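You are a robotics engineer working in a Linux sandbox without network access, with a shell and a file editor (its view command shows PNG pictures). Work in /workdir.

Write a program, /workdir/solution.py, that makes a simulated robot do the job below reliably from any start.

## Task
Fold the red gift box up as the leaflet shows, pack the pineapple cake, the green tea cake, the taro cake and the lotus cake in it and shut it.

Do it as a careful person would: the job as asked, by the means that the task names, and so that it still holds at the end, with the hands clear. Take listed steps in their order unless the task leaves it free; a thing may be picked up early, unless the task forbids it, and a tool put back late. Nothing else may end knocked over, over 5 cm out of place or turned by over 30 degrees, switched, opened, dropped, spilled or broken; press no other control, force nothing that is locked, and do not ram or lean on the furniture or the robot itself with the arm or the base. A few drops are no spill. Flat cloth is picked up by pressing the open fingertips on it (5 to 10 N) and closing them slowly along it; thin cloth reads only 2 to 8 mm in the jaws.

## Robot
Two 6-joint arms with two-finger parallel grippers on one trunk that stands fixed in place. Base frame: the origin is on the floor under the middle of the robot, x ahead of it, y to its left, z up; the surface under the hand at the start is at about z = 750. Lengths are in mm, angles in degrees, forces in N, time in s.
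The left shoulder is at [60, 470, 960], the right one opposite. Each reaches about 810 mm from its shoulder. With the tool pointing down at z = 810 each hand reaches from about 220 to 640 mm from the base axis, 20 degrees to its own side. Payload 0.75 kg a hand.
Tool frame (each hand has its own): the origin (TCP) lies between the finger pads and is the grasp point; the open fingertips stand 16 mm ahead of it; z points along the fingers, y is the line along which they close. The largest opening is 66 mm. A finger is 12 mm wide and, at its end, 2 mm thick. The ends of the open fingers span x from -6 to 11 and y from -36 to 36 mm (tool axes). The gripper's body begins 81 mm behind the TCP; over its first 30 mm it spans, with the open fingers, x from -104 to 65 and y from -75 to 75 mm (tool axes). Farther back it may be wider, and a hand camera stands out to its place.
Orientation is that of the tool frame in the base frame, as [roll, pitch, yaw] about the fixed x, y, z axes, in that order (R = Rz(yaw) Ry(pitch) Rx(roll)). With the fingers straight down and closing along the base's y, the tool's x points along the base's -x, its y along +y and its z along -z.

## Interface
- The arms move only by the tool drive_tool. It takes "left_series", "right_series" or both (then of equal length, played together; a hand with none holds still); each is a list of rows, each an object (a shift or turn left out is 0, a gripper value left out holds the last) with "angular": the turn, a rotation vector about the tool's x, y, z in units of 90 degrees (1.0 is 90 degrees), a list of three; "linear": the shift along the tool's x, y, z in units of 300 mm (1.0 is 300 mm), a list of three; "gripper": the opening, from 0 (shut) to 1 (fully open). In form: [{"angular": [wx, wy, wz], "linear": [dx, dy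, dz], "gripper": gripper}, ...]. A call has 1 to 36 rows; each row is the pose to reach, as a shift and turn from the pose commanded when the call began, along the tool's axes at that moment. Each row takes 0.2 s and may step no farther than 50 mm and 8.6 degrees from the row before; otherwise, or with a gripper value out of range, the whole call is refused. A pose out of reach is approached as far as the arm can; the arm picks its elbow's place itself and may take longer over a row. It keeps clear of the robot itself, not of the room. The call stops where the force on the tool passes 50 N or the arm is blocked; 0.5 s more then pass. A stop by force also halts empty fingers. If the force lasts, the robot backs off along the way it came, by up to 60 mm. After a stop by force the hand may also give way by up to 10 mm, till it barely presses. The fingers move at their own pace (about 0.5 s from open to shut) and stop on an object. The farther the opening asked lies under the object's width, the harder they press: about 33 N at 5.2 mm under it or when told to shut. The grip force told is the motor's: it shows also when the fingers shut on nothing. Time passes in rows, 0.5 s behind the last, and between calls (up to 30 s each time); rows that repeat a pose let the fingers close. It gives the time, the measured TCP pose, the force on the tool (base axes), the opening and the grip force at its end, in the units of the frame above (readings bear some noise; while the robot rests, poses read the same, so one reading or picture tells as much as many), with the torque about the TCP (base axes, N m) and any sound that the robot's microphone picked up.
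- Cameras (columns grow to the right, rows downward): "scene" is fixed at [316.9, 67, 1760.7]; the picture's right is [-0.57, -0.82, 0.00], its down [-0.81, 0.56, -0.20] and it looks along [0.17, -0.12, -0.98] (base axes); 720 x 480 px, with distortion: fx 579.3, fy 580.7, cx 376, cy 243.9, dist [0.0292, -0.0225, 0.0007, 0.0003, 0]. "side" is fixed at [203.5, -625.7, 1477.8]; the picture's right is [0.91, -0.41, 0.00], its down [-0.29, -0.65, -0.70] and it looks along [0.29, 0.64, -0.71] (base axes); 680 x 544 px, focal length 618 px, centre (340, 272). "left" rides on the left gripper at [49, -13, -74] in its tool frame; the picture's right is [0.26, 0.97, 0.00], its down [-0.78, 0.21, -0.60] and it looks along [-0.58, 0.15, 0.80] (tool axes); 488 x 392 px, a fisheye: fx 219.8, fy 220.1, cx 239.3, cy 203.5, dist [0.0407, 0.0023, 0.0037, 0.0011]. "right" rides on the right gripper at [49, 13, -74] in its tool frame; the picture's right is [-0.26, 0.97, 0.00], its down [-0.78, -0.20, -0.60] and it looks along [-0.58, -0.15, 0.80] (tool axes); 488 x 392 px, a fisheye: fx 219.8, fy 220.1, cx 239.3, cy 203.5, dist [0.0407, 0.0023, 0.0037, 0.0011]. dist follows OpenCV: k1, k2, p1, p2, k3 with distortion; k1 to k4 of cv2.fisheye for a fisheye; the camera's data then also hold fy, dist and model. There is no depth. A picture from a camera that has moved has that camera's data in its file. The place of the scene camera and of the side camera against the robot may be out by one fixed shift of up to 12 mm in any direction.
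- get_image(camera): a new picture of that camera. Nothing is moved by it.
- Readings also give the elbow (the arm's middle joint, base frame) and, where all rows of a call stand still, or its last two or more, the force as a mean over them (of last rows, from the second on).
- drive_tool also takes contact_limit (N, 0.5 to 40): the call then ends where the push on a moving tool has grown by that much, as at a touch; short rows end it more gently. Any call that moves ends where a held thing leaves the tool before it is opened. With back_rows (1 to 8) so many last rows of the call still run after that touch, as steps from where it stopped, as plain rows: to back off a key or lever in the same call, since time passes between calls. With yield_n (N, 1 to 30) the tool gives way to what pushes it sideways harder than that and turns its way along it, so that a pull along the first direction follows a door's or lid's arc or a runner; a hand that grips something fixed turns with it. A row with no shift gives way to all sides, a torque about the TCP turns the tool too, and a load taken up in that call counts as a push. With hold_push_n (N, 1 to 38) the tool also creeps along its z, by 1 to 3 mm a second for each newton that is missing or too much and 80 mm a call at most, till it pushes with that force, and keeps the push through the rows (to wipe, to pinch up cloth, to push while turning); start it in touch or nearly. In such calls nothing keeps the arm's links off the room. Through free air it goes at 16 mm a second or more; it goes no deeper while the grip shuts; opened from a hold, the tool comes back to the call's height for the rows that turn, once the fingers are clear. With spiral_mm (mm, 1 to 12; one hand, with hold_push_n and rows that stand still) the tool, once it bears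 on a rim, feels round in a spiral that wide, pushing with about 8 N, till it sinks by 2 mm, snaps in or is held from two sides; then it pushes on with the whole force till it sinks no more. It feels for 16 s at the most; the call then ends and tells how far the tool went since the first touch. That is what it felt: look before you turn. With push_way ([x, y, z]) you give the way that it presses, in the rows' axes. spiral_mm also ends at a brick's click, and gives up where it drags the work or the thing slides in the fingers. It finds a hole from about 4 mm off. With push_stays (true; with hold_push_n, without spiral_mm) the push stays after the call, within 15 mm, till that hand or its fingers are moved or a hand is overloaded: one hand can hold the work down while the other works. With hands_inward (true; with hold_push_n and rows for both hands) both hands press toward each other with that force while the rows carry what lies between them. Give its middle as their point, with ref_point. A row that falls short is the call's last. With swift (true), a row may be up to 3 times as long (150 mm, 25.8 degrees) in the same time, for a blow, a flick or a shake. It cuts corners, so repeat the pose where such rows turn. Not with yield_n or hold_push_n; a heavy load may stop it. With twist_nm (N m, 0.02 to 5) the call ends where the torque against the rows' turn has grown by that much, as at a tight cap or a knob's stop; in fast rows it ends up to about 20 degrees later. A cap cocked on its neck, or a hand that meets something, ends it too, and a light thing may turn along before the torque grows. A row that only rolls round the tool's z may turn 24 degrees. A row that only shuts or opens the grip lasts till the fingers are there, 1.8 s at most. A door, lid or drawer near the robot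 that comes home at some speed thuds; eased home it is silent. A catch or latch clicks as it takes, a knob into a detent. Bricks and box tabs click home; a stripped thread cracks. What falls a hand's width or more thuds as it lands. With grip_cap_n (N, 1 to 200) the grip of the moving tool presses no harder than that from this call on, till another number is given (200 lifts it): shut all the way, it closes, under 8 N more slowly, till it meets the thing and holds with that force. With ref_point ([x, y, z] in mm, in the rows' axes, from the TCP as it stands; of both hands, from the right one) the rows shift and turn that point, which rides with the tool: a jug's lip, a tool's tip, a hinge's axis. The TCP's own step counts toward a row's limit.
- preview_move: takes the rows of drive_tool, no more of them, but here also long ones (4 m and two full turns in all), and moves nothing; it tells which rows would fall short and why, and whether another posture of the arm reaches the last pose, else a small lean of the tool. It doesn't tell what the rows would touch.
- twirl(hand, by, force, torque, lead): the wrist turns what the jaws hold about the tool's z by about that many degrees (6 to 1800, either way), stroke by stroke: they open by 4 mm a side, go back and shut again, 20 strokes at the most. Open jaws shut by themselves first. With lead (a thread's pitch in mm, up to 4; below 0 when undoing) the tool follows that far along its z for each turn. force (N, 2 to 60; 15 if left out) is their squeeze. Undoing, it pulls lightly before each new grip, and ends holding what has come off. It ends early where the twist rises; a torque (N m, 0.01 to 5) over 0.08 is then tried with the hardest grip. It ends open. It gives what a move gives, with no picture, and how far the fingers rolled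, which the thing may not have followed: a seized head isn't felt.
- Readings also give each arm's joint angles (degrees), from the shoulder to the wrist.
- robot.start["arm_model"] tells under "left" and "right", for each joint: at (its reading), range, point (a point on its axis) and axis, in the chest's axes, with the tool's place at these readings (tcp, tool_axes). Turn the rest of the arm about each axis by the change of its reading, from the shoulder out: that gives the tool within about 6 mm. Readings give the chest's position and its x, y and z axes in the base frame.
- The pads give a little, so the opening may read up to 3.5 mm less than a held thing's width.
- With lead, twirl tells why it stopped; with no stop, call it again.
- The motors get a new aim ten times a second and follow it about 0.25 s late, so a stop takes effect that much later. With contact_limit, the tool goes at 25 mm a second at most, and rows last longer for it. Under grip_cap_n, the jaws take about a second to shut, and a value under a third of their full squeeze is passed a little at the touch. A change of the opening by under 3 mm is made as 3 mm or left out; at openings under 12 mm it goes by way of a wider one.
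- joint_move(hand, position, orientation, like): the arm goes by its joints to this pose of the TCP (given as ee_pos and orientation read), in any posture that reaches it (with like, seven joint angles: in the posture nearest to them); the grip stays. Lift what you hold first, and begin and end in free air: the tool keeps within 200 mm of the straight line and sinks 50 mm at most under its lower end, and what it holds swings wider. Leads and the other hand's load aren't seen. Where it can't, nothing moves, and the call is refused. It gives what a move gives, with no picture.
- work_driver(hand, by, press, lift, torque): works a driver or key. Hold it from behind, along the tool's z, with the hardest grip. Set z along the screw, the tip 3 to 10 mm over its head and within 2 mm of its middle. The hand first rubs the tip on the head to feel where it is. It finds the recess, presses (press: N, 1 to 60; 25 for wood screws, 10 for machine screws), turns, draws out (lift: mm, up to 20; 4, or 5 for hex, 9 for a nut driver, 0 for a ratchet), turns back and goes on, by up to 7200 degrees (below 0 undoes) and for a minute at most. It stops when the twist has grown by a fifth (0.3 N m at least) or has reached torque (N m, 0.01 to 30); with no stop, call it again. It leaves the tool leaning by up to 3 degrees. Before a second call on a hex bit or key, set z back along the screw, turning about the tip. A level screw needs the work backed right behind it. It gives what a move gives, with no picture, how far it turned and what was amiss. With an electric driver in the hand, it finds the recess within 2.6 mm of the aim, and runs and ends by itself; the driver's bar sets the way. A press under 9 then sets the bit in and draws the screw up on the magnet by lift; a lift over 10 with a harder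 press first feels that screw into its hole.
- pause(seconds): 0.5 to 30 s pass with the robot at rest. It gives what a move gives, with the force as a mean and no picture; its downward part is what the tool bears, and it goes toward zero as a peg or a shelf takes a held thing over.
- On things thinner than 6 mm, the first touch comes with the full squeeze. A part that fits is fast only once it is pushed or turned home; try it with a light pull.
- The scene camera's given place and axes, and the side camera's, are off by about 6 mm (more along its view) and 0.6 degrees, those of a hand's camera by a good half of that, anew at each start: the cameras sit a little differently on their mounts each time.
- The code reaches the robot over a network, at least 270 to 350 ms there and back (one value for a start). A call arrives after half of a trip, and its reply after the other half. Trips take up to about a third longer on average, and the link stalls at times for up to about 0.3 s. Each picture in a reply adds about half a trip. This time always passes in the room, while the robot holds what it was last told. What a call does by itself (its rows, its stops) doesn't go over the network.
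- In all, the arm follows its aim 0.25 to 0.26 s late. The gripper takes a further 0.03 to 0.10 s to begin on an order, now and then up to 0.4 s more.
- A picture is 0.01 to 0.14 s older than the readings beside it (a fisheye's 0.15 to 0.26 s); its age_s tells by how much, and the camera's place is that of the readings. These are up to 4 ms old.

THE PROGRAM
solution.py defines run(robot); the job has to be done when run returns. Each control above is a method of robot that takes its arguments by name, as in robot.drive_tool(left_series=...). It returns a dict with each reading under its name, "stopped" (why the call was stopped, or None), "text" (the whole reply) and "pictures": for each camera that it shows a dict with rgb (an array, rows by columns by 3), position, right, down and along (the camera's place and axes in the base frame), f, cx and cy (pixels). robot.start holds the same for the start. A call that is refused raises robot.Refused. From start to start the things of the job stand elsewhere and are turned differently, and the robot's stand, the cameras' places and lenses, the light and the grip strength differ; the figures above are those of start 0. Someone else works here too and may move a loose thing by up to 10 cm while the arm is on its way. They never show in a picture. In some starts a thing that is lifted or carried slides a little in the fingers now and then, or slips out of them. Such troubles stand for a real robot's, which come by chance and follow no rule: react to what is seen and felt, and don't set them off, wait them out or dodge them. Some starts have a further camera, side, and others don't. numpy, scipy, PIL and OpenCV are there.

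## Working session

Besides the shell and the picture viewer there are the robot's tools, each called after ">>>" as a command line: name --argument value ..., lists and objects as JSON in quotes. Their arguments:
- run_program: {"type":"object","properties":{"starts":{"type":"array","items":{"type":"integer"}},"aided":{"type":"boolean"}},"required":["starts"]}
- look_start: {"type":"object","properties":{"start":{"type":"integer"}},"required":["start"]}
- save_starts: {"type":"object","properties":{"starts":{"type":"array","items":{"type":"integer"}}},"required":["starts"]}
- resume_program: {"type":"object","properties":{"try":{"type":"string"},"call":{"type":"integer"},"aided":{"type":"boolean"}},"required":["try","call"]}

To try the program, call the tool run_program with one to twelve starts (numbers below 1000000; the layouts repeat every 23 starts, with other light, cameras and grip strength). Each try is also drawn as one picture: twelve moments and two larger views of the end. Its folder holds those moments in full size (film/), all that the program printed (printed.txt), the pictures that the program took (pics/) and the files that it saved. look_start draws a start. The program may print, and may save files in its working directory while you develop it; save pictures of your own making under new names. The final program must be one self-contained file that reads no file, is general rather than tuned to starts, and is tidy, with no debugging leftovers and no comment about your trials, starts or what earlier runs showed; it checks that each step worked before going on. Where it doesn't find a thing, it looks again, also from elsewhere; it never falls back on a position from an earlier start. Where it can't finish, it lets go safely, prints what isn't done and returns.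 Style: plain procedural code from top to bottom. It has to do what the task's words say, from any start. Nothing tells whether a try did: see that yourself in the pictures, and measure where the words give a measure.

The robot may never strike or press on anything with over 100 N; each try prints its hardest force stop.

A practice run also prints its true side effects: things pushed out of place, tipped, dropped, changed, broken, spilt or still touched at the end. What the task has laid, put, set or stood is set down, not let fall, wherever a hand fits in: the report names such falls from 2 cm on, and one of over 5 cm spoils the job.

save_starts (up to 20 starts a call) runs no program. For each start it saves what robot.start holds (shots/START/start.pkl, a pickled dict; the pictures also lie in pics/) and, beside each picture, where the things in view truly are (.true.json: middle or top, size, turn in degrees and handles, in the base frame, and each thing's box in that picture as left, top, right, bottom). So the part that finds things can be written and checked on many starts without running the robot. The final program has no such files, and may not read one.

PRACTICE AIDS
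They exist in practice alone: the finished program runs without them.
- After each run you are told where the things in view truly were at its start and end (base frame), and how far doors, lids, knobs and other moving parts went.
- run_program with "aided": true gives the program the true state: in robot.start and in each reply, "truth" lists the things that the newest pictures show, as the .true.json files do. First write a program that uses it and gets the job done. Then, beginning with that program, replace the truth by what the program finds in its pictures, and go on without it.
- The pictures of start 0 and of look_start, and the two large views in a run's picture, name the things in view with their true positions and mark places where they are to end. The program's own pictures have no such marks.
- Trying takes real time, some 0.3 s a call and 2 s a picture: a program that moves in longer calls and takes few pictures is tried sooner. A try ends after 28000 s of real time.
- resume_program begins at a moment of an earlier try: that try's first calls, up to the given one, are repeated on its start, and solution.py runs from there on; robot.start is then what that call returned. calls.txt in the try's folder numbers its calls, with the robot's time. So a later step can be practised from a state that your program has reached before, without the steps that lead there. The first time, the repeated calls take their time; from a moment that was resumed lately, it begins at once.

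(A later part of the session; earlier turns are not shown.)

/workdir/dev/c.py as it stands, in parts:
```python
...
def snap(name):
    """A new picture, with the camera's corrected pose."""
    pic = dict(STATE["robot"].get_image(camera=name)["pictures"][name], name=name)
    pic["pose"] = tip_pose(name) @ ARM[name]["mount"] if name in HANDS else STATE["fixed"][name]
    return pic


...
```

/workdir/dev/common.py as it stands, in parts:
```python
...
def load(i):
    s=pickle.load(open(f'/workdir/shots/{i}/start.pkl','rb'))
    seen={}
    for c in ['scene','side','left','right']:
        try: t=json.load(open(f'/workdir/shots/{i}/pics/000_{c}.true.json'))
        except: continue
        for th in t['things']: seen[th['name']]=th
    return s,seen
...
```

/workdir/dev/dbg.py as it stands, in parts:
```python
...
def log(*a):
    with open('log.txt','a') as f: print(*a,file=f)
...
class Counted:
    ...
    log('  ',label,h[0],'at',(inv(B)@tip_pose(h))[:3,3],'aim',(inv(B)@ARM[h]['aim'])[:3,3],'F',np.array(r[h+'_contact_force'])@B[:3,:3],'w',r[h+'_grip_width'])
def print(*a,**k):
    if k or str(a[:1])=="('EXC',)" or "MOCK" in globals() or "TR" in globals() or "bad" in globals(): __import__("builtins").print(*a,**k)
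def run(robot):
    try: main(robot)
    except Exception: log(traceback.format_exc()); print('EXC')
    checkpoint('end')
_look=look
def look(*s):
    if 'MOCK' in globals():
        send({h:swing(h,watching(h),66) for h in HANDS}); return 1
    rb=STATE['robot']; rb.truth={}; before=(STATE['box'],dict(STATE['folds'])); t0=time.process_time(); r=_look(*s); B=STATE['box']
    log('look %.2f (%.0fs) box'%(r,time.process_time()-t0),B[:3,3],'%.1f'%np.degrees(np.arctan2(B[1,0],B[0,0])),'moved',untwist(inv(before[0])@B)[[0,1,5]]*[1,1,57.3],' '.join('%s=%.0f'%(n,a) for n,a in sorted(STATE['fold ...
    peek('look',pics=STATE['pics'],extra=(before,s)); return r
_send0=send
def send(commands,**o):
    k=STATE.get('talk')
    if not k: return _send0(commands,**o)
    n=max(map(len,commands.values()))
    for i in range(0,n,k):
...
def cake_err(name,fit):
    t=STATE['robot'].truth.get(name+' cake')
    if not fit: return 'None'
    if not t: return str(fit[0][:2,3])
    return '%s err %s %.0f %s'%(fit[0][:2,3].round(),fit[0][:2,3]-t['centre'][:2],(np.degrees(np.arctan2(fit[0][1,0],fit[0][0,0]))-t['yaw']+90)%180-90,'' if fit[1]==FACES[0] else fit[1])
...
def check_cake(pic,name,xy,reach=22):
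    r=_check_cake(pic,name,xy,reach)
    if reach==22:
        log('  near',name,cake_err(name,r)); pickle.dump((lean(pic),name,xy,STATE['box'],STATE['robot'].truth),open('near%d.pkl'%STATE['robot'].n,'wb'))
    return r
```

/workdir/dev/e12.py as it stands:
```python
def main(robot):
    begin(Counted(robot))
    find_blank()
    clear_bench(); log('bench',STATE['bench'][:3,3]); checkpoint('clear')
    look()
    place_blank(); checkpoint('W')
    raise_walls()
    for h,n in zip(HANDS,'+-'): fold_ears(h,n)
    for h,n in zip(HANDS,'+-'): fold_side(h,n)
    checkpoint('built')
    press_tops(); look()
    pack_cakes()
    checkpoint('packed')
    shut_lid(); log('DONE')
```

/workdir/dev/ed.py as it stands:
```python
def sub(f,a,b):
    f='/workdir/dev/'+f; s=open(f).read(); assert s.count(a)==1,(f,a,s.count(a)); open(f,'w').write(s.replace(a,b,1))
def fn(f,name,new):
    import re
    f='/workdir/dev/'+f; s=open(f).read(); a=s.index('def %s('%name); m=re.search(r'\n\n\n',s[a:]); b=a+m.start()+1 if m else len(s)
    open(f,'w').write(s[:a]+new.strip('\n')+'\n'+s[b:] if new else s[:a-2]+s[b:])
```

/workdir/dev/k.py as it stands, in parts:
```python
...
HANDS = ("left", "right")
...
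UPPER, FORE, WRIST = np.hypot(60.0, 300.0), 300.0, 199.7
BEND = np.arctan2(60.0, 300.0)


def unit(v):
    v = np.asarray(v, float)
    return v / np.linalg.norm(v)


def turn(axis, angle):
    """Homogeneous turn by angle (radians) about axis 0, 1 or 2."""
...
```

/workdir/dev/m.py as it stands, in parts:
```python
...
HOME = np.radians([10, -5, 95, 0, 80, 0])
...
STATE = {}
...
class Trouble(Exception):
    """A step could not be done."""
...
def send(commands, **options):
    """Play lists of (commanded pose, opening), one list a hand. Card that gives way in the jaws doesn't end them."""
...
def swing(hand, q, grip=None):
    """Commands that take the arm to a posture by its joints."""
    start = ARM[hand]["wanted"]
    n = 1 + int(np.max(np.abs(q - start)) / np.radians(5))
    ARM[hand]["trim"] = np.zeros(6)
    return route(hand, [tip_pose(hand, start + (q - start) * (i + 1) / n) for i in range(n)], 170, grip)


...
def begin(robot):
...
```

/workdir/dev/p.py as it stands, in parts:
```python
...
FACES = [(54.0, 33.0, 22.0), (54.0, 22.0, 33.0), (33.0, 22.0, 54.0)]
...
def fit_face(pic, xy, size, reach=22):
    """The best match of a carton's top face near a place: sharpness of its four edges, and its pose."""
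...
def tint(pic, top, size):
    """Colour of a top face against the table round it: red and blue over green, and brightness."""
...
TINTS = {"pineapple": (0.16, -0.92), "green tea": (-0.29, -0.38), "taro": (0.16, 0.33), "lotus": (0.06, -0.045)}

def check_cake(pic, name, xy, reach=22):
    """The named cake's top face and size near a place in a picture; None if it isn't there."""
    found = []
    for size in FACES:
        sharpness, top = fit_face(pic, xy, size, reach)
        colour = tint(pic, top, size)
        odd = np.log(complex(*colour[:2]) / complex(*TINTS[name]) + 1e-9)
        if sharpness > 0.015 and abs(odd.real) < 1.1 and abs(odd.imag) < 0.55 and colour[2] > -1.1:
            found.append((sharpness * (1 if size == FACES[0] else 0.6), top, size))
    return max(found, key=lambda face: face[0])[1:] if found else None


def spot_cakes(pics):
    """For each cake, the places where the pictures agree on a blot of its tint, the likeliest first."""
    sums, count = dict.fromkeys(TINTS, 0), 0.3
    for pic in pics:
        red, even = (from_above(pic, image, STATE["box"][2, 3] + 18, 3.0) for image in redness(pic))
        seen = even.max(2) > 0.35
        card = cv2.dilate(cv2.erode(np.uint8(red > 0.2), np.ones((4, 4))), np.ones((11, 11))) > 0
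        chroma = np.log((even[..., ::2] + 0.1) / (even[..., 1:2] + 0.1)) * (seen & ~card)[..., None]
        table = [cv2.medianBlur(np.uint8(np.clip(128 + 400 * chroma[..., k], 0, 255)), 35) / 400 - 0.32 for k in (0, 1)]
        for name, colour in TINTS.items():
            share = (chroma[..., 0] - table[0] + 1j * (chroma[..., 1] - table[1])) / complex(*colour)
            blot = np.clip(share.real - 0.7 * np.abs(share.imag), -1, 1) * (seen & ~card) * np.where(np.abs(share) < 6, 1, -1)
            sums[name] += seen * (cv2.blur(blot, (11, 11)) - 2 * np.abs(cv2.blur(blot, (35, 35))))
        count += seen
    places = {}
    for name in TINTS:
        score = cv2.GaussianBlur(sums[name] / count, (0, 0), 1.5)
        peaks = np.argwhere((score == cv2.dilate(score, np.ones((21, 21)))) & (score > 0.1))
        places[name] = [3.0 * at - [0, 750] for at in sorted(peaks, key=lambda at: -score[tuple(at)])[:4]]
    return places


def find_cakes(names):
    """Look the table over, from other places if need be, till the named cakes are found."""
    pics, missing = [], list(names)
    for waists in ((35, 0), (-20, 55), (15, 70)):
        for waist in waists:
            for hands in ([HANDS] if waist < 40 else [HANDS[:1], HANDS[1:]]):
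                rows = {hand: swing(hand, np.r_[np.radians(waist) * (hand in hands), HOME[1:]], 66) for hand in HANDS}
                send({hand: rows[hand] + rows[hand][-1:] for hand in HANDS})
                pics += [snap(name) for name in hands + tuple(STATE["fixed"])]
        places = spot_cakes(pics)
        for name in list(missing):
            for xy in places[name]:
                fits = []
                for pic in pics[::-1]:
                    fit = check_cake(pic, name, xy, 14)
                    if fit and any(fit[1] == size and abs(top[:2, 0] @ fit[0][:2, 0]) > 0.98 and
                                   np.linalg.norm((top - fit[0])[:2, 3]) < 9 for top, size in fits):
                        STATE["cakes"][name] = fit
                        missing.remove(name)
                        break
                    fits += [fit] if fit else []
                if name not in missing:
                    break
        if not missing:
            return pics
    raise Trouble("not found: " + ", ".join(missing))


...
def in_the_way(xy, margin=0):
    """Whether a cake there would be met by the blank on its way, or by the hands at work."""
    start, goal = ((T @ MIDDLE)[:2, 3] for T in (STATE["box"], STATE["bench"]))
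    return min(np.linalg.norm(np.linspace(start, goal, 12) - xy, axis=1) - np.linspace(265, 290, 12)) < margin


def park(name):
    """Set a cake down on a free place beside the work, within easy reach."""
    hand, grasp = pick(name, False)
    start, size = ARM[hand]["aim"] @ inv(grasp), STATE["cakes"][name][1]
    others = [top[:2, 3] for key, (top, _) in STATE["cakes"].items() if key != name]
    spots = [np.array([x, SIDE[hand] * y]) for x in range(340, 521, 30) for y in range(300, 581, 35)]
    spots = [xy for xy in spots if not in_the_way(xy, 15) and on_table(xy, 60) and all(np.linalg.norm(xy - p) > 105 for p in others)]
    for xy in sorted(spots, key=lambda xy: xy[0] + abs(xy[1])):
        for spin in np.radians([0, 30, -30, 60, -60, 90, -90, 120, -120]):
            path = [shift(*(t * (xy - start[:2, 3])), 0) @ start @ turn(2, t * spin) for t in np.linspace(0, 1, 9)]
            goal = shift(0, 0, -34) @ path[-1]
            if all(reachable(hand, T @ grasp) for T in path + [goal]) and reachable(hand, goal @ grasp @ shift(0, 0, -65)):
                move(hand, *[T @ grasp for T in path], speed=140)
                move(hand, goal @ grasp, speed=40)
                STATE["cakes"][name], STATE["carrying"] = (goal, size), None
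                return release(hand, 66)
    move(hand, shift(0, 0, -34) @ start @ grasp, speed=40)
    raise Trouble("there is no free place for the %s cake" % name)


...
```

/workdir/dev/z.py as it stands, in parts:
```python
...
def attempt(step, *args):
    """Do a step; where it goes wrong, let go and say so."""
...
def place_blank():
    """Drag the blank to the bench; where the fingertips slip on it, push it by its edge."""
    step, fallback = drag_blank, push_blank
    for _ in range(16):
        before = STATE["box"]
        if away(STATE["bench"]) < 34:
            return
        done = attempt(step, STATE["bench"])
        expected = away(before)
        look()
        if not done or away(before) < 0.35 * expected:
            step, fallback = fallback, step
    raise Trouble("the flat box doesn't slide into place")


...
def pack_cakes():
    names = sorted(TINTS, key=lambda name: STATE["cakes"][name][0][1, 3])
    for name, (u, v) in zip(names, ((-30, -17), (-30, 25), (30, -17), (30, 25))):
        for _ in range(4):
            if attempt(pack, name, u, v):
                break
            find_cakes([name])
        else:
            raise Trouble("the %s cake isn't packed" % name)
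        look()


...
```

```bash
cd /workdir/dev; cat ed.py; cat mk.sh s.sh; python3 - <<'E'
from ed import *
fn('p.py','check_cake','''def check_cake(pic, name, xy, reach=22):
    """The named cake near a place in a picture: the sharpness of its edges, its top face and its size; None if it isn't there."""
    found = []
    for size in FACES:
        sharpness, top = fit_face(pic, xy, size, reach)
        colour = tint(pic, top, size)
        odd = np.log(complex(*colour[:2]) / complex(*TINTS[name]) + 1e-9)
        if sharpness > 0.015 and abs(odd.real) < 1.1 and abs(odd.imag) < 0.55 and colour[2] > -1.1:
            found.append((sharpness * (1 if size == FACES[0] else 0.6), top, size))
    return max(found, key=first, default=None)


def confirm_cake(pics, name, xy):
    """Like check_cake, for the fit that the other pictures bear out best, and with the sum of their sharpness."""
    fits = sorted(filter(None, (check_cake(pic, name, xy, 14) for pic in pics)), key=first)
    backed = [(sum(sharpness for sharpness, T, faces in fits[:i] if faces == size and alike(T, top, 9)), top, size)
              for i, (_, top, size) in enumerate(fits)]
    return max(backed, key=first, default=(0, None, None))


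def alike(A, B, within):
    """Whether two poses of a cake's top face are nearly the same."""
    return np.linalg.norm((A - B)[:2, 3]) < within and abs(A[:2, 0] @ B[:2, 0]) > 0.975
''')
fn('p.py','find_cakes','''def find_cakes(names):
    """Look the table over, from other places if need be, till the named cakes are found."""
    pics, missing = [], list(names)
    for waists, enough in (((35, 0), 0.1), ((-20, 55), 0.08), ((15, 70), 0.03)):
        for waist in waists:
            for hands in ([HANDS] if waist < 40 else [HANDS[:1], HANDS[1:]]):
                rows = {hand: swing(hand, np.r_[np.radians(waist) * (hand in hands), HOME[1:]], 66) for hand in HANDS}
                send({hand: rows[hand] + rows[hand][-1:] for hand in HANDS})
                pics += [snap(name) for name in hands + tuple(STATE["fixed"])]
        places = spot_cakes(pics)
        for name in list(missing):
            support, *fit = max((confirm_cake(pics, name, xy) for xy in places[name]), key=first, default=[0])
            if support > enough:
                STATE["cakes"][name] = fit
                missing.remove(name)
        if not missing:
            return pics
    raise Trouble("not found: " + ", ".join(missing))
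''')
sub('k.py','def unit(v):','''def first(entry):
    return entry[0]


def unit(v):''')
E
grep -n "first" *.py | grep -v "^an\|^e[0-9]\|_v[12]\|_y3" | grep -v "key=first" | head -30
python3 - <<'E'
import json,glob
import numpy as np
P=[]
for i in range(23):
    T={}
    for f in glob.glob('/workdir/shots/%d/pics/*.true.json'%i):
        d=json.load(open(f))
        for t in (d if isinstance(d,list) else d.get('things',d.get('truth',[]))): T[t['name']]=t
    print(i,[(n[0],*[round(x) for x in T[n]['centre'][:2]]) for n in T if n.endswith('cake')], [n for n in T if 'cake' not in n and not n.startswith('red gift box')])
E
```

```text
def sub(f,a,b):
    f='/workdir/dev/'+f; s=open(f).read(); assert s.count(a)==1,(f,a,s.count(a)); open(f,'w').write(s.replace(a,b,1))
def fn(f,name,new):
    import re
    f='/workdir/dev/'+f; s=open(f).read(); a=s.index('def %s('%name); m=re.search(r'\n\n\n',s[a:]); b=a+m.start()+1 if m else len(s)
    open(f,'w').write(s[:a]+new.strip('\n')+'\n'+s[b:] if new else s[:a-2]+s[b:])
#!/bin/bash
cd /workdir/dev; cat k.py b.py m.py c.py v.py t.py $(ls -U s.py p.py l.py z.py 2>/dev/null) dbg.py $1 > ../solution.py; python3 -m py_compile ../solution.py
#!/bin/bash
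# short log: s.sh [n]
/workdir/dev/l.sh ${1:-1} | grep -v "^look\|near\|CHECKP\|   ! .*stopped\|^> survey" | sed 's/^#\([0-9]*\) look:/#\1/' | awk '/^>>/{printf "%s ",$0;next}{print}' | sed 's/>> //g' | cut -c1-${2:-190}
k.py:16:def first(entry):
l.py:81:    first = at(apply(lid_frame("tuck"), [0, 244, -14]), 0)
l.py:82:    go("left", shift(0, 0, 70) @ first, 66)
l.py:83:    move("left", first)
l.py:95:    """One hand holds the tray while the other tucks the lid in; then the first presses the lid down."""
p.py:72:    """For each cake, the places where the pictures agree on a blot of its tint, the likeliest first."""
s.py:63:    """Where the shut fingertips keep a flap at an angle: under its edge at first, then on its face."""
t.py:146:    """Push the flat blank by its edge toward a pose, with the first of the few strokes that lead nearest."""
t.py:153:        for _, first, *end in beam:
t.py:155:            longer += [(further[i] + toll, first, ends[0][i], ends[1][i]) for i in np.argsort(further)[:6]]
v.py:49:        first = misses(x)
v.py:50:        J = np.array([misses(step) - first for step in 1e-3 * np.eye(len(x))]).T / 1e-3
v.py:52:            weight = 1 / (1 + (4 * (first + J @ x) / reach) ** 2)
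v.py:54:            x = -np.linalg.solve(firmness, 0.25 * J.T @ (weight * first))
0 [('p', 509, 319), ('g', 607, 136), ('t', 537, -279), ('l', 505, -383)] []
1 [('p', 378, 407), ('g', 504, 407), ('t', 389, -126), ('l', 570, -81)] []
2 [('p', 324, 535), ('g', 367, 406), ('t', 414, -206), ('l', 595, -188)] []
3 [('p', 457, 338), ('g', 337, 352), ('t', 291, -192), ('l', 413, -248)] []
4 [('p', 604, 150), ('g', 350, 337), ('t', 561, -367), ('l', 405, -479)] []
5 [('p', 473, 276), ('g', 386, 324), ('t', 287, -253), ('l', 537, -143)] []
6 [('p', 513, 206), ('g', 588, 127), ('t', 369, -386), ('l', 606, -351)] []
7 [('p', 373, 391), ('g', 296, 235), ('t', 631, -230), ('l', 378, -290)] []
8 [('p', 340, 262), ('g', 547, 113), ('t', 385, -346), ('l', 495, -254)] []
9 [('p', 498, 358), ('g', 398, 380), ('t', 307, -188), ('l', 450, -161)] []
10 [('p', 434, 206), ('g', 305, 324), ('t', 466, -296), ('l', 537, -450)] []
11 [('p', 311, 386), ('g', 538, 401), ('t', 335, -302), ('l', 493, -225)] []
12 [('p', 416, 259), ('g', 322, 255), ('t', 494, -397), ('l', 283, -105)] []
13 [('p', 561, 215), ('g', 367, 319), ('t', 366, -259), ('l', 503, -405)] []
14 [('p', 355, 192), ('g', 555, 318), ('t', 440, -352), ('l', 358, -408)] []
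15 [('p', 546, 19), ('g', 319, 355), ('t', 531, -360), ('l', 359, -400)] []
16 [('p', 522, 362), ('g', 572, 295), ('t', 611, -94), ('l', 655, -180)] []
17 [('p', 503, 246), ('g', 463, 370), ('t', 356, -219), ('l', 415, -295)] []
18 [('p', 522, 307), ('g', 449, 216), ('t', 458, -402), ('l', 275, -227)] []
19 [('p', 372, 193), ('g', 584, 120), ('t', 403, -350), ('l', 423, -209)] []
20 [('p', 608, 274), ('g', 451, 363), ('t', 399, -216), ('l', 672, -222)] []
21 [('p', 311, 292), ('g', 508, 267), ('t', 426, -216), ('l', 440, -312)] []
22 [('p', 367, 468), ('g', 472, 367), ('t', 489, -266), ('l', 620, -178)] []
```

```bash
cd /workdir/dev; python3 - <<'E'
from ed import *
import re
sub('k.py','''def first(entry):
    return entry[0]


''','')
sub('k.py','import re\n','import operator\nimport re\n')
sub('k.py','BEND = np.arctan2(60.0, 300.0)\n','BEND = np.arctan2(60.0, 300.0)\nFIRST = operator.itemgetter(0)\n')
for f in ('p.py','s.py','t.py','z.py'):
    s=open(f).read().replace('key=first','key=FIRST'); s=re.sub(r'key=lambda (\w+): \1\[0\]\)','key=FIRST)',s); open(f,'w').write(s)
sub('p.py','''        peaks = np.argwhere((score == cv2.dilate(score, np.ones((21, 21)))) & (score > 0.1))
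        places[name] = [3.0 * at - [0, 750] for at in sorted(peaks, key=lambda at: -score[tuple(at)])[:4]]
''','''        peaks = np.argwhere((score == cv2.dilate(score, np.ones((21, 21)))) & (score > 0.1))
        spots = [3.0 * at - [0, 750] for at in sorted(peaks, key=lambda at: -score[tuple(at)])]
        places[name] = [xy for xy in spots if 200 < xy[0] < 760 and abs(xy[1]) < 650][:4]
''')
sub('p.py','''        STATE["cakes"][name] = fit
        seen = fit[0] @ turn(2, np.pi * (fit[0][:2, 0] @ top[:2, 0] < 0))
        if fit[1] == size and np.linalg.norm((seen - top)[:2, 3]) < 12 and seen[:2, 0] @ top[:2, 0] > 0.97:
''','''        STATE["cakes"][name] = fit[1:]
        seen = fit[1] @ turn(2, np.pi * (fit[1][:2, 0] @ top[:2, 0] < 0))
        if fit[2] == size and alike(seen, top, 12):
''')
sub('dbg.py',"log('  near',name,cake_err(name,r))","log('  near',name,cake_err(name,r and r[1:]))")
E
./mk.sh e12.py; cat > an12.py <<'E'
exec(open('/workdir/solution.py').read()); bad=1
import glob,sys
seen=set()
for f in sorted(glob.glob('/workdir/runs/*/over*.pkl'))[::-1]:
    key=f.split('_')[1]
    if key in seen: continue
    seen.add(key)
    pics,STATE['box'],T=pickle.load(open(f,'rb'))
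    if 'lotus cake' not in T: continue
    t=time.time(); pl=spot_cakes(pics); out=[]
    for n in TINTS:
        out.append(n[0]+' '+' '.join('%.2f%s'%(confirm_cake(pics,n,xy)[0],'*' if n+' cake' in T and np.linalg.norm(xy-T[n+' cake']['centre'][:2])<25 else '') for xy in pl[n]))
    print(f[14:],len(pics),'%.0fs'%(time.time()-t),' | '.join(out))
E
timeout 550 python3 an12.py
```

```text
066_start9/over54.pkl 8 5s p 0.32* | g 0.43* | t 0.36* | l 0.32* 0.00 0.00 0.00
066_start13/over54.pkl 8 3s p 0.50* | g 0.55* | t 0.33* | l 0.23*
066_start10/over54.pkl 8 3s p 0.63* | g 0.35* 0.00 | t 0.19* | l 0.31*
056_start6/over54.pkl 8 4s p 0.48* | g 0.72* 0.00 | t 0.44* | l 0.00 0.07*
056_start2/over54.pkl 8 4s p 0.42* | g 0.32* | t 0.31* | l 0.00 0.01 0.22*
047_start21/over555.pkl 8 4s p 0.57* | g 0.47* 0.00 | t 0.29* | l 0.31* 0.00
047_start21/over527.pkl 8 4s p 0.58* | g 0.47* 0.00 | t 0.22* | l 0.32* 0.00
047_start21/over497.pkl 8 4s p 0.57* | g 0.47* 0.00 | t 0.29* | l 0.31* 0.00
047_start21/over467.pkl 8 4s p 0.58* | g 0.47* 0.00 | t 0.23* | l 0.31* 0.00
040_start21/over54.pkl 8 4s p 0.54* | g 0.50* 0.00 | t 0.12* | l 0.31* 0.00
```

```bash
cd /workdir/dev; python3 - <<'E'
from ed import *
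sub('p.py','((35, 0), 0.1), ((-20, 55), 0.08)','((35, 0), 0.08), ((-20, 55), 0.07)')
sub('p.py','not in_the_way(xy, 15)','not in_the_way(xy, 30)')
s=open('z.py').read()
s+='''

def run(robot):
    job = [("find the flat box", find_blank), ("find the cakes and make room", clear_bench), ("bring the flat box to hand", place_blank),
           ("raise the front and back walls", raise_walls),
           ("turn the left ears in", fold_ears, "left", "+"), ("turn the right ears in", fold_ears, "right", "-"),
           ("roll the left side wall in", fold_side, "left", "+"), ("roll the right side wall in", fold_side, "right", "-"),
           ("press the side walls home", press_tops), ("pack the cakes", pack_cakes), ("shut the lid", shut_lid)]
    begin(robot)
    while job and attempt(*job[0][1:]):
        job.pop(0)
    if job:
        print("Not done: %s." % "; ".join(map(FIRST, job)))
    else:
        print("The box is folded, packed and shut.")
'''
open('z.py','w').write(s)
sub('z.py','''    step, fallback = drag_blank, push_blank
''','''    step, fallback = drag_blank, push_blank
    look()
''')
sub('z.py','''    names = sorted(TINTS, key=lambda name: STATE["cakes"][name][0][1, 3])
''','''    look()
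    names = sorted(TINTS, key=lambda name: STATE["cakes"][name][0][1, 3])
''')
sub('dbg.py','''def run(robot):
    try: main''','''real_run=run
def run(robot):
    try: main''')
sub('dbg.py','''def print(*a,**k):
''','''def print(*a,**k):
    if str(a[:1])[2:].startswith(('Not done','The box is')): log(a[0][:60])
''')
open('e12.py','w').write('def main(robot):\n    real_run(Counted(robot))\n')
E
./mk.sh e12.py
```

```text
(no output)
```

>>> run_program --starts '[2,9,0,16]' --aided true

```text
start 2: the program ran to its end; ended at 1243 s after 591 calls; force stops 0; side effects: none; picture: runs/081_start2/film.png
truly, at the start (base frame, mm): red gift box middle [396.0, 18.0, 743.0], turned -35.0 degrees; pineapple cake middle [324.0, 535.0, 752.0], turned -56.0 degrees; red gift box inside top [398.0, 21.0, 744.0], turned -35.0 degrees; green tea cake middle [367.0, 406.0, 752.0], turned -96.0 degrees; taro cake middle [414.0, -206.0, 752.0], turned 29.0 degrees; lotus cake middle [595.0, -188.0, 752.0], turned 42.0 degrees; red gift box left lid wing middle [411.0, 205.0, 743.0], turned to 0.0 degrees (shut 90.0, open 0.0); red gift box left back ear middle [353.0, 145.0, 743.0], turned to 0.0 degrees (shut 90.0, open 0.0); red gift box front wall middle [349.0, -47.0, 743.0], turned to 0.0 degrees (shut 90.0, open 0.0); red gift box right front ear middle [438.0, -109.0, 743.0], turned to -0.0 degrees (shut 90.0, open 0.0); red gift box left wall top middle [278.0, 102.0, 743.0], turned to 0.0 degrees (shut 90.0, open 0.0); red gift box left inner wall middle [254.0, 119.0, 743.0], turned to 0.0 degrees (shut 90.0, open 0.0); red gift box left outer wall middle [302.0, 85.0, 743.0], turned to -0.0 degrees (shut 90.0, open 0.0); red gift box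 left front ear middle [262.0, 16.0, 743.0], turned to -0.0 degrees (shut 90.0, open 0.0); red gift box lid middle [488.0, 148.0, 743.0], turned to -0.0 degrees (shut 90.0, open 0.0); red gift box back wall middle [443.0, 84.0, 743.0], turned to -0.0 degrees (shut 90.0, open 0.0)
truly, at the end (base frame, mm): red gift box middle [366.0, -38.0, 743.0], turned 68.0 degrees; pineapple cake middle [324.0, 535.0, 752.0], turned -56.0 degrees; red gift box inside top [362.0, -37.0, 744.0], turned 68.0 degrees; green tea cake middle [367.0, 406.0, 752.0], turned -96.0 degrees; taro cake middle [333.0, -334.0, 752.0], turned 29.0 degrees; lotus cake middle [481.0, -300.0, 752.0], turned 42.0 degrees; red gift box left front ear middle [379.0, -147.0, 775.0], turned to 61.5 degrees (shut 90.0, open 0.0); red gift box left inner wall middle [299.0, -199.0, 743.0], turned to 0.5 degrees (shut 90.0, open 0.0); red gift box left wall top middle [311.0, -172.0, 743.0], turned to 0.4 degrees (shut 90.0, open 0.0); red gift box right inner wall middle [425.0, 106.0, 774.0], turned to 67.0 degrees (shut 90.0, open 0.0); red gift box right lid wing middle [286.0, 98.0, 810.0], turned to -7.7 degrees (shut 90.0, open 0.0); red gift box left outer wall middle [322.0, -145.0, 743.0], turned to 0.1 degrees (shut 90.0, open 0.0); red gift box left back ear middle [289.0, -108.0, 775.0], turned to 68.7 degrees (shut 90.0, open 0.0); red gift box right wall top middle [420.0, 96.0, 749.0], turned to -1.6 degrees (shut 90.0, open 0.0); red gift box right back ear middle [359.0, 73.0, 773.0], turned to 49.0 degrees (shut 90.0, open 0.0)
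truly, parts that move: red gift box left lid wing turns from 90 (shut) to 0 (open) degrees: 0 at the start, -65 to 1.1 on the way, -65 at the end; red gift box left back ear turns from 90 (shut) to 0 (open) degrees: 0 at the start, -33 to 162 on the way, 68.7 at the end; red gift box front wall turns from 90 (shut) to 0 (open) degrees: 0 at the start, 0 to 153.1 on the way, 51.2 at the end; red gift box right front ear turns from 90 (shut) to 0 (open) degrees: -0 at the start, -47.5 to 155.3 on the way, 63.7 at the end; red gift box left wall top turns from 90 (shut) to 0 (open) degrees: 0 at the start, 0 to 0.6 on the way, 0.4 at the end; red gift box left inner wall turns from 90 (shut) to 0 (open) degrees: 0 at the start, 0 to 0.7 on the way, 0.5 at the end; red gift box left outer wall turns from 90 (shut) to 0 (open) degrees: -0 at the start, -2.1 to 3.5 on the way, 0.1 at the end; red gift box left front ear turns from 90 (shut) to 0 (open) degrees: -0 at the start, -47.5 to 154.8 on the way, 61.5 at the end
EXC

start 9: the program ran to its end; ended at 1139 s after 574 calls; force stops 0; side effects: none; picture: runs/081_start9/film.png
truly, at the start (base frame, mm): red gift box middle [341.0, 117.0, 742.0], turned -70.0 degrees; pineapple cake middle [498.0, 358.0, 751.0], turned 29.0 degrees; red gift box inside top [345.0, 119.0, 743.0], turned -70.0 degrees; green tea cake middle [398.0, 380.0, 751.0], turned 122.0 degrees; taro cake middle [307.0, -188.0, 751.0], turned 107.0 degrees; lotus cake middle [450.0, -161.0, 751.0], turned 150.0 degrees; red gift box left back ear middle [378.0, 246.0, 742.0], turned to 0.0 degrees (shut 90.0, open 0.0); red gift box left lid wing middle [458.0, 263.0, 742.0], turned to 0.0 degrees (shut 90.0, open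 0.0); red gift box left inner wall middle [281.0, 281.0, 742.0], turned to 0.0 degrees (shut 90.0, open 0.0); red gift box left wall top middle [291.0, 253.0, 742.0], turned to 0.0 degrees (shut 90.0, open 0.0); red gift box left outer wall middle [301.0, 225.0, 742.0], turned to -0.0 degrees (shut 90.0, open 0.0); red gift box right front ear middle [304.0, -12.0, 742.0], turned to -0.0 degrees (shut 90.0, open 0.0); red gift box right outer wall middle [381.0, 9.0, 742.0], turned to -0.0 degrees (shut 90.0, open 0.0); red gift box right wall top middle [391.0, -19.0, 742.0], turned to 0.0 degrees (shut 90.0, open 0.0); red gift box lid middle [491.0, 172.0, 742.0], turned to -0.0 degrees (shut 90.0, open 0.0); red gift box right inner wall middle [401.0, -46.0, 742.0], turned to 0.0 degrees (shut 90.0, open 0.0)
truly, at the end (base frame, mm): red gift box left wall top middle [415.0, -66.0, 795.0], turned to 92.4 degrees (shut 90.0, open 0.0); red gift box right wall top middle [398.0, 103.0, 795.0], turned to 85.6 degrees (shut 90.0, open 0.0); red gift box left outer wall middle [416.0, -70.0, 768.0], turned to 89.5 degrees (shut 90.0, open 0.0); red gift box right outer wall middle [397.0, 106.0, 768.0], turned to 89.5 degrees (shut 90.0, open 0.0); red gift box left lid wing middle [414.0, -59.0, 773.0], turned to 88.8 degrees (shut 90.0, open 0.0); red gift box right lid wing middle [398.0, 95.0, 773.0], turned to 88.8 degrees (shut 90.0, open 0.0); red gift box right inner wall middle [398.0, 99.0, 769.0], turned to 93.6 degrees (shut 90.0, open 0.0); red gift box left inner wall middle [415.0, -63.0, 768.0], turned to 86.9 degrees (shut 90.0, open 0.0); red gift box lid middle [406.0, 18.0, 792.0], turned to 91.4 degrees (shut 90.0, open 0.0); red gift box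 back wall middle [353.0, 13.0, 768.0], turned to 91.1 degrees (shut 90.0, open 0.0); red gift box front wall middle [461.0, 24.0, 768.0], turned to 89.3 degrees (shut 90.0, open 0.0); leaflet middle [724.0, 224.0, 873.0], turned -74.0 degrees
truly, parts that move: red gift box left back ear turns from 90 (shut) to 0 (open) degrees: 0 at the start, -34.5 to 161.2 on the way, 89.5 at the end; red gift box left lid wing turns from 90 (shut) to 0 (open) degrees: 0 at the start, -0.4 to 94.7 on the way, 88.8 at the end; red gift box left inner wall turns from 90 (shut) to 0 (open) degrees: 0 at the start, 0 to 115.7 on the way, 86.9 at the end; red gift box left wall top turns from 90 (shut) to 0 (open) degrees: 0 at the start, 0 to 98.3 on the way, 92.4 at the end; red gift box left outer wall turns from 90 (shut) to 0 (open) degrees: -0 at the start, -0 to 90.5 on the way, 89.5 at the end; red gift box right front ear turns from 90 (shut) to 0 (open) degrees: -0 at the start, -73.2 to 153.7 on the way, 89.5 at the end; red gift box right outer wall turns from 90 (shut) to 0 (open) degrees: -0 at the start, -0.1 to 90.5 on the way, 89.5 at the end; red gift box right wall top turns from 90 (shut) to 0 (open) degrees: 0 at the start, 0 to 88.2 on the way, 85.6 at the end
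EXC

start 0: the program ran to its end; ended at 1225 s after 597 calls; force stops 0; side effects: none; picture: runs/081_start0/film.png
truly, at the start (base frame, mm): red gift box middle [452.0, -95.0, 751.0], turned 48.0 degrees; pineapple cake middle [509.0, 319.0, 761.0], turned 73.0 degrees; red gift box inside top [449.0, -92.0, 753.0], turned 48.0 degrees; green tea cake middle [607.0, 136.0, 761.0], turned 119.0 degrees; taro cake middle [537.0, -279.0, 761.0], turned -132.0 degrees; lotus cake middle [505.0, -383.0, 761.0], turned -37.0 degrees; red gift box right lid wing middle [397.0, 84.0, 751.0], turned to 0.0 degrees (shut 90.0, open 0.0); red gift box tuck flap middle [277.0, 62.0, 751.0], turned to -0.0 degrees (shut 90.0, open 0.0); red gift box lid middle [333.0, 12.0, 751.0], turned to -0.0 degrees (shut 90.0, open 0.0); red gift box right back ear middle [466.0, 39.0, 751.0], turned to 0.0 degrees (shut 90.0, open 0.0); red gift box back wall middle [392.0, -41.0, 751.0], turned to -0.0 degrees (shut 90.0, open 0.0); red gift box left lid wing middle [268.0, -59.0, 751.0], turned to 0.0 degrees (shut 90.0, open 0.0); red gift box left back ear middle [321.0, -123.0, 751.0], turned to 0.0 degrees (shut 90.0, open 0.0); red gift box left wall top middle [355.0, -203.0, 751.0], turned to 0.0 degrees (shut 90.0, open 0.0); red gift box left inner wall middle [336.0, -225.0, 751.0], turned to 0.0 degrees (shut 90.0, open 0.0); red gift box left outer wall middle [375.0, -180.0, 751.0], turned to -0.0 degrees (shut 90.0, open 0.0)
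truly, at the end (base frame, mm): red gift box left wall top middle [405.0, -64.0, 804.0], turned to 92.7 degrees (shut 90.0, open 0.0); red gift box right wall top middle [404.0, 107.0, 804.0], turned to 90.0 degrees (shut 90.0, open 0.0); red gift box left outer wall middle [405.0, -67.0, 778.0], turned to 89.5 degrees (shut 90.0, open 0.0); red gift box left lid wing middle [404.0, -56.0, 783.0], turned to 88.8 degrees (shut 90.0, open 0.0); red gift box left inner wall middle [405.0, -60.0, 778.0], turned to 86.5 degrees (shut 90.0, open 0.0); red gift box right outer wall middle [404.0, 110.0, 778.0], turned to 89.5 degrees (shut 90.0, open 0.0); red gift box right lid wing middle [404.0, 99.0, 783.0], turned to 88.8 degrees (shut 90.0, open 0.0); red gift box right inner wall middle [404.0, 103.0, 778.0], turned to 89.3 degrees (shut 90.0, open 0.0); red gift box lid middle [404.0, 22.0, 802.0], turned to 91.4 degrees (shut 90.0, open 0.0); red gift box back wall middle [351.0, 21.0, 778.0], turned to 91.1 degrees (shut 90.0, open 0.0); red gift box front wall middle [459.0, 22.0, 778.0], turned to 89.3 degrees (shut 90.0, open 0.0); leaflet middle [811.0, -46.0, 882.0], turned -100.0 degrees
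truly, parts that move: red gift box right lid wing turns from 90 (shut) to 0 (open) degrees: 0 at the start, 0 to 92.8 on the way, 88.8 at the end; red gift box tuck flap turns from 90 (shut) to 0 (open) degrees: -0 at the start, -1.5 to 110.7 on the way, 88.1 at the end; red gift box lid turns from 90 (shut) to 0 (open) degrees: -0 at the start, -95.1 to 91.5 on the way, 91.4 at the end; red gift box right back ear turns from 90 (shut) to 0 (open) degrees: 0 at the start, -63.8 to 164.8 on the way, 89.5 at the end; red gift box back wall turns from 90 (shut) to 0 (open) degrees: -0 at the start, -0 to 158.3 on the way, 91.1 at the end; red gift box left lid wing turns from 90 (shut) to 0 (open) degrees: 0 at the start, 0 to 92.3 on the way, 88.8 at the end; red gift box left back ear turns from 90 (shut) to 0 (open) degrees: 0 at the start, -33.7 to 159.7 on the way, 89.5 at the end; red gift box left wall top turns from 90 (shut) to 0 (open) degrees: 0 at the start, 0 to 94.2 on the way, 92.7 at the end
EXC

start 16: the program ran to its end; ended at 389 s after 200 calls; force stops 0; side effects: none; picture: runs/081_start16/film.png
truly, at the start (base frame, mm): red gift box middle [389.0, 74.0, 755.0], turned -69.0 degrees; pineapple cake middle [522.0, 362.0, 764.0], turned -121.0 degrees; red gift box inside top [393.0, 75.0, 756.0], turned -69.0 degrees; green tea cake middle [572.0, 295.0, 764.0], turned 176.0 degrees; taro cake middle [611.0, -94.0, 764.0], turned 42.0 degrees; lotus cake middle [655.0, -180.0, 764.0], turned 140.0 degrees; red gift box left back ear middle [424.0, 204.0, 755.0], turned to 0.0 degrees (shut 90.0, open 0.0); red gift box left inner wall middle [326.0, 236.0, 755.0], turned to 0.0 degrees (shut 90.0, open 0.0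); red gift box left wall top middle [337.0, 209.0, 755.0], turned to 0.0 degrees (shut 90.0, open 0.0); red gift box left outer wall middle [347.0, 181.0, 755.0], turned to -0.0 degrees (shut 90.0, open 0.0); red gift box left lid wing middle [504.0, 221.0, 755.0], turned to 0.0 degrees (shut 90.0, open 0.0); red gift box left front ear middle [276.0, 146.0, 755.0], turned to -0.0 degrees (shut 90.0, open 0.0); red gift box back wall middle [464.0, 103.0, 755.0], turned to -0.0 degrees (shut 90.0, open 0.0); red gift box lid middle [538.0, 131.0, 755.0], turned to -0.0 degrees (shut 90.0, open 0.0); red gift box front wall middle [314.0, 45.0, 755.0], turned to 0.0 degrees (shut 90.0, open 0.0); red gift box tuck flap middle [608.0, 159.0, 755.0], turned to -0.0 degrees (shut 90.0, open 0.0)
truly, at the end (base frame, mm): red gift box middle [416.0, -7.0, 755.0], turned -11.0 degrees; pineapple cake middle [522.0, 362.0, 764.0], turned -121.0 degrees; red gift box inside top [417.0, -3.0, 757.0], turned -11.0 degrees; green tea cake middle [344.0, 403.0, 764.0], turned 175.0 degrees; taro cake middle [393.0, -339.0, 764.0], turned 72.0 degrees; lotus cake middle [655.0, -180.0, 764.0], turned 140.0 degrees; red gift box tuck flap middle [462.0, 223.0, 755.0], turned to 0.0 degrees (shut 90.0, open 0.0); red gift box left lid wing middle [353.0, 169.0, 755.0], turned to 0.0 degrees (shut 90.0, open 0.0); red gift box lid middle [447.0, 149.0, 755.0], turned to -0.0 degrees (shut 90.0, open 0.0); red gift box right lid wing middle [542.0, 131.0, 755.0], turned to 0.0 degrees (shut 90.0, open 0.0); red gift box right front ear middle [507.0, -106.0, 755.0], turned to 0.0 degrees (shut 90.0, open 0.0); red gift box front wall middle [400.0, -86.0, 755.0], turned to 0.0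 degrees (shut 90.0, open 0.0); red gift box left back ear middle [325.0, 92.0, 755.0], turned to 0.1 degrees (shut 90.0, open 0.0)
truly, parts that move: red gift box left back ear turns from 90 (shut) to 0 (open) degrees: 0 at the start, 0 to 0.1 on the way, 0.1 at the end; red gift box left inner wall turns from 90 (shut) to 0 (open) degrees: 0 at the start, 0 to 0 on the way, 0 at the end; red gift box left wall top turns from 90 (shut) to 0 (open) degrees: 0 at the start, 0 to 0 on the way, -0 at the end; red gift box left outer wall turns from 90 (shut) to 0 (open) degrees: -0 at the start, -0 to 0.1 on the way, 0.1 at the end; red gift box left lid wing turns from 90 (shut) to 0 (open) degrees: 0 at the start, 0 to 0 on the way, 0 at the end; red gift box left front ear turns from 90 (shut) to 0 (open) degrees: -0 at the start, -0 to -0 on the way, 0 at the end; red gift box back wall turns from 90 (shut) to 0 (open) degrees: -0 at the start, -0 to -0 on the way, 0 at the end; red gift box lid turns from 90 (shut) to 0 (open) degrees: -0 at the start, -0 to -0 on the way, -0 at the end
EXC
```

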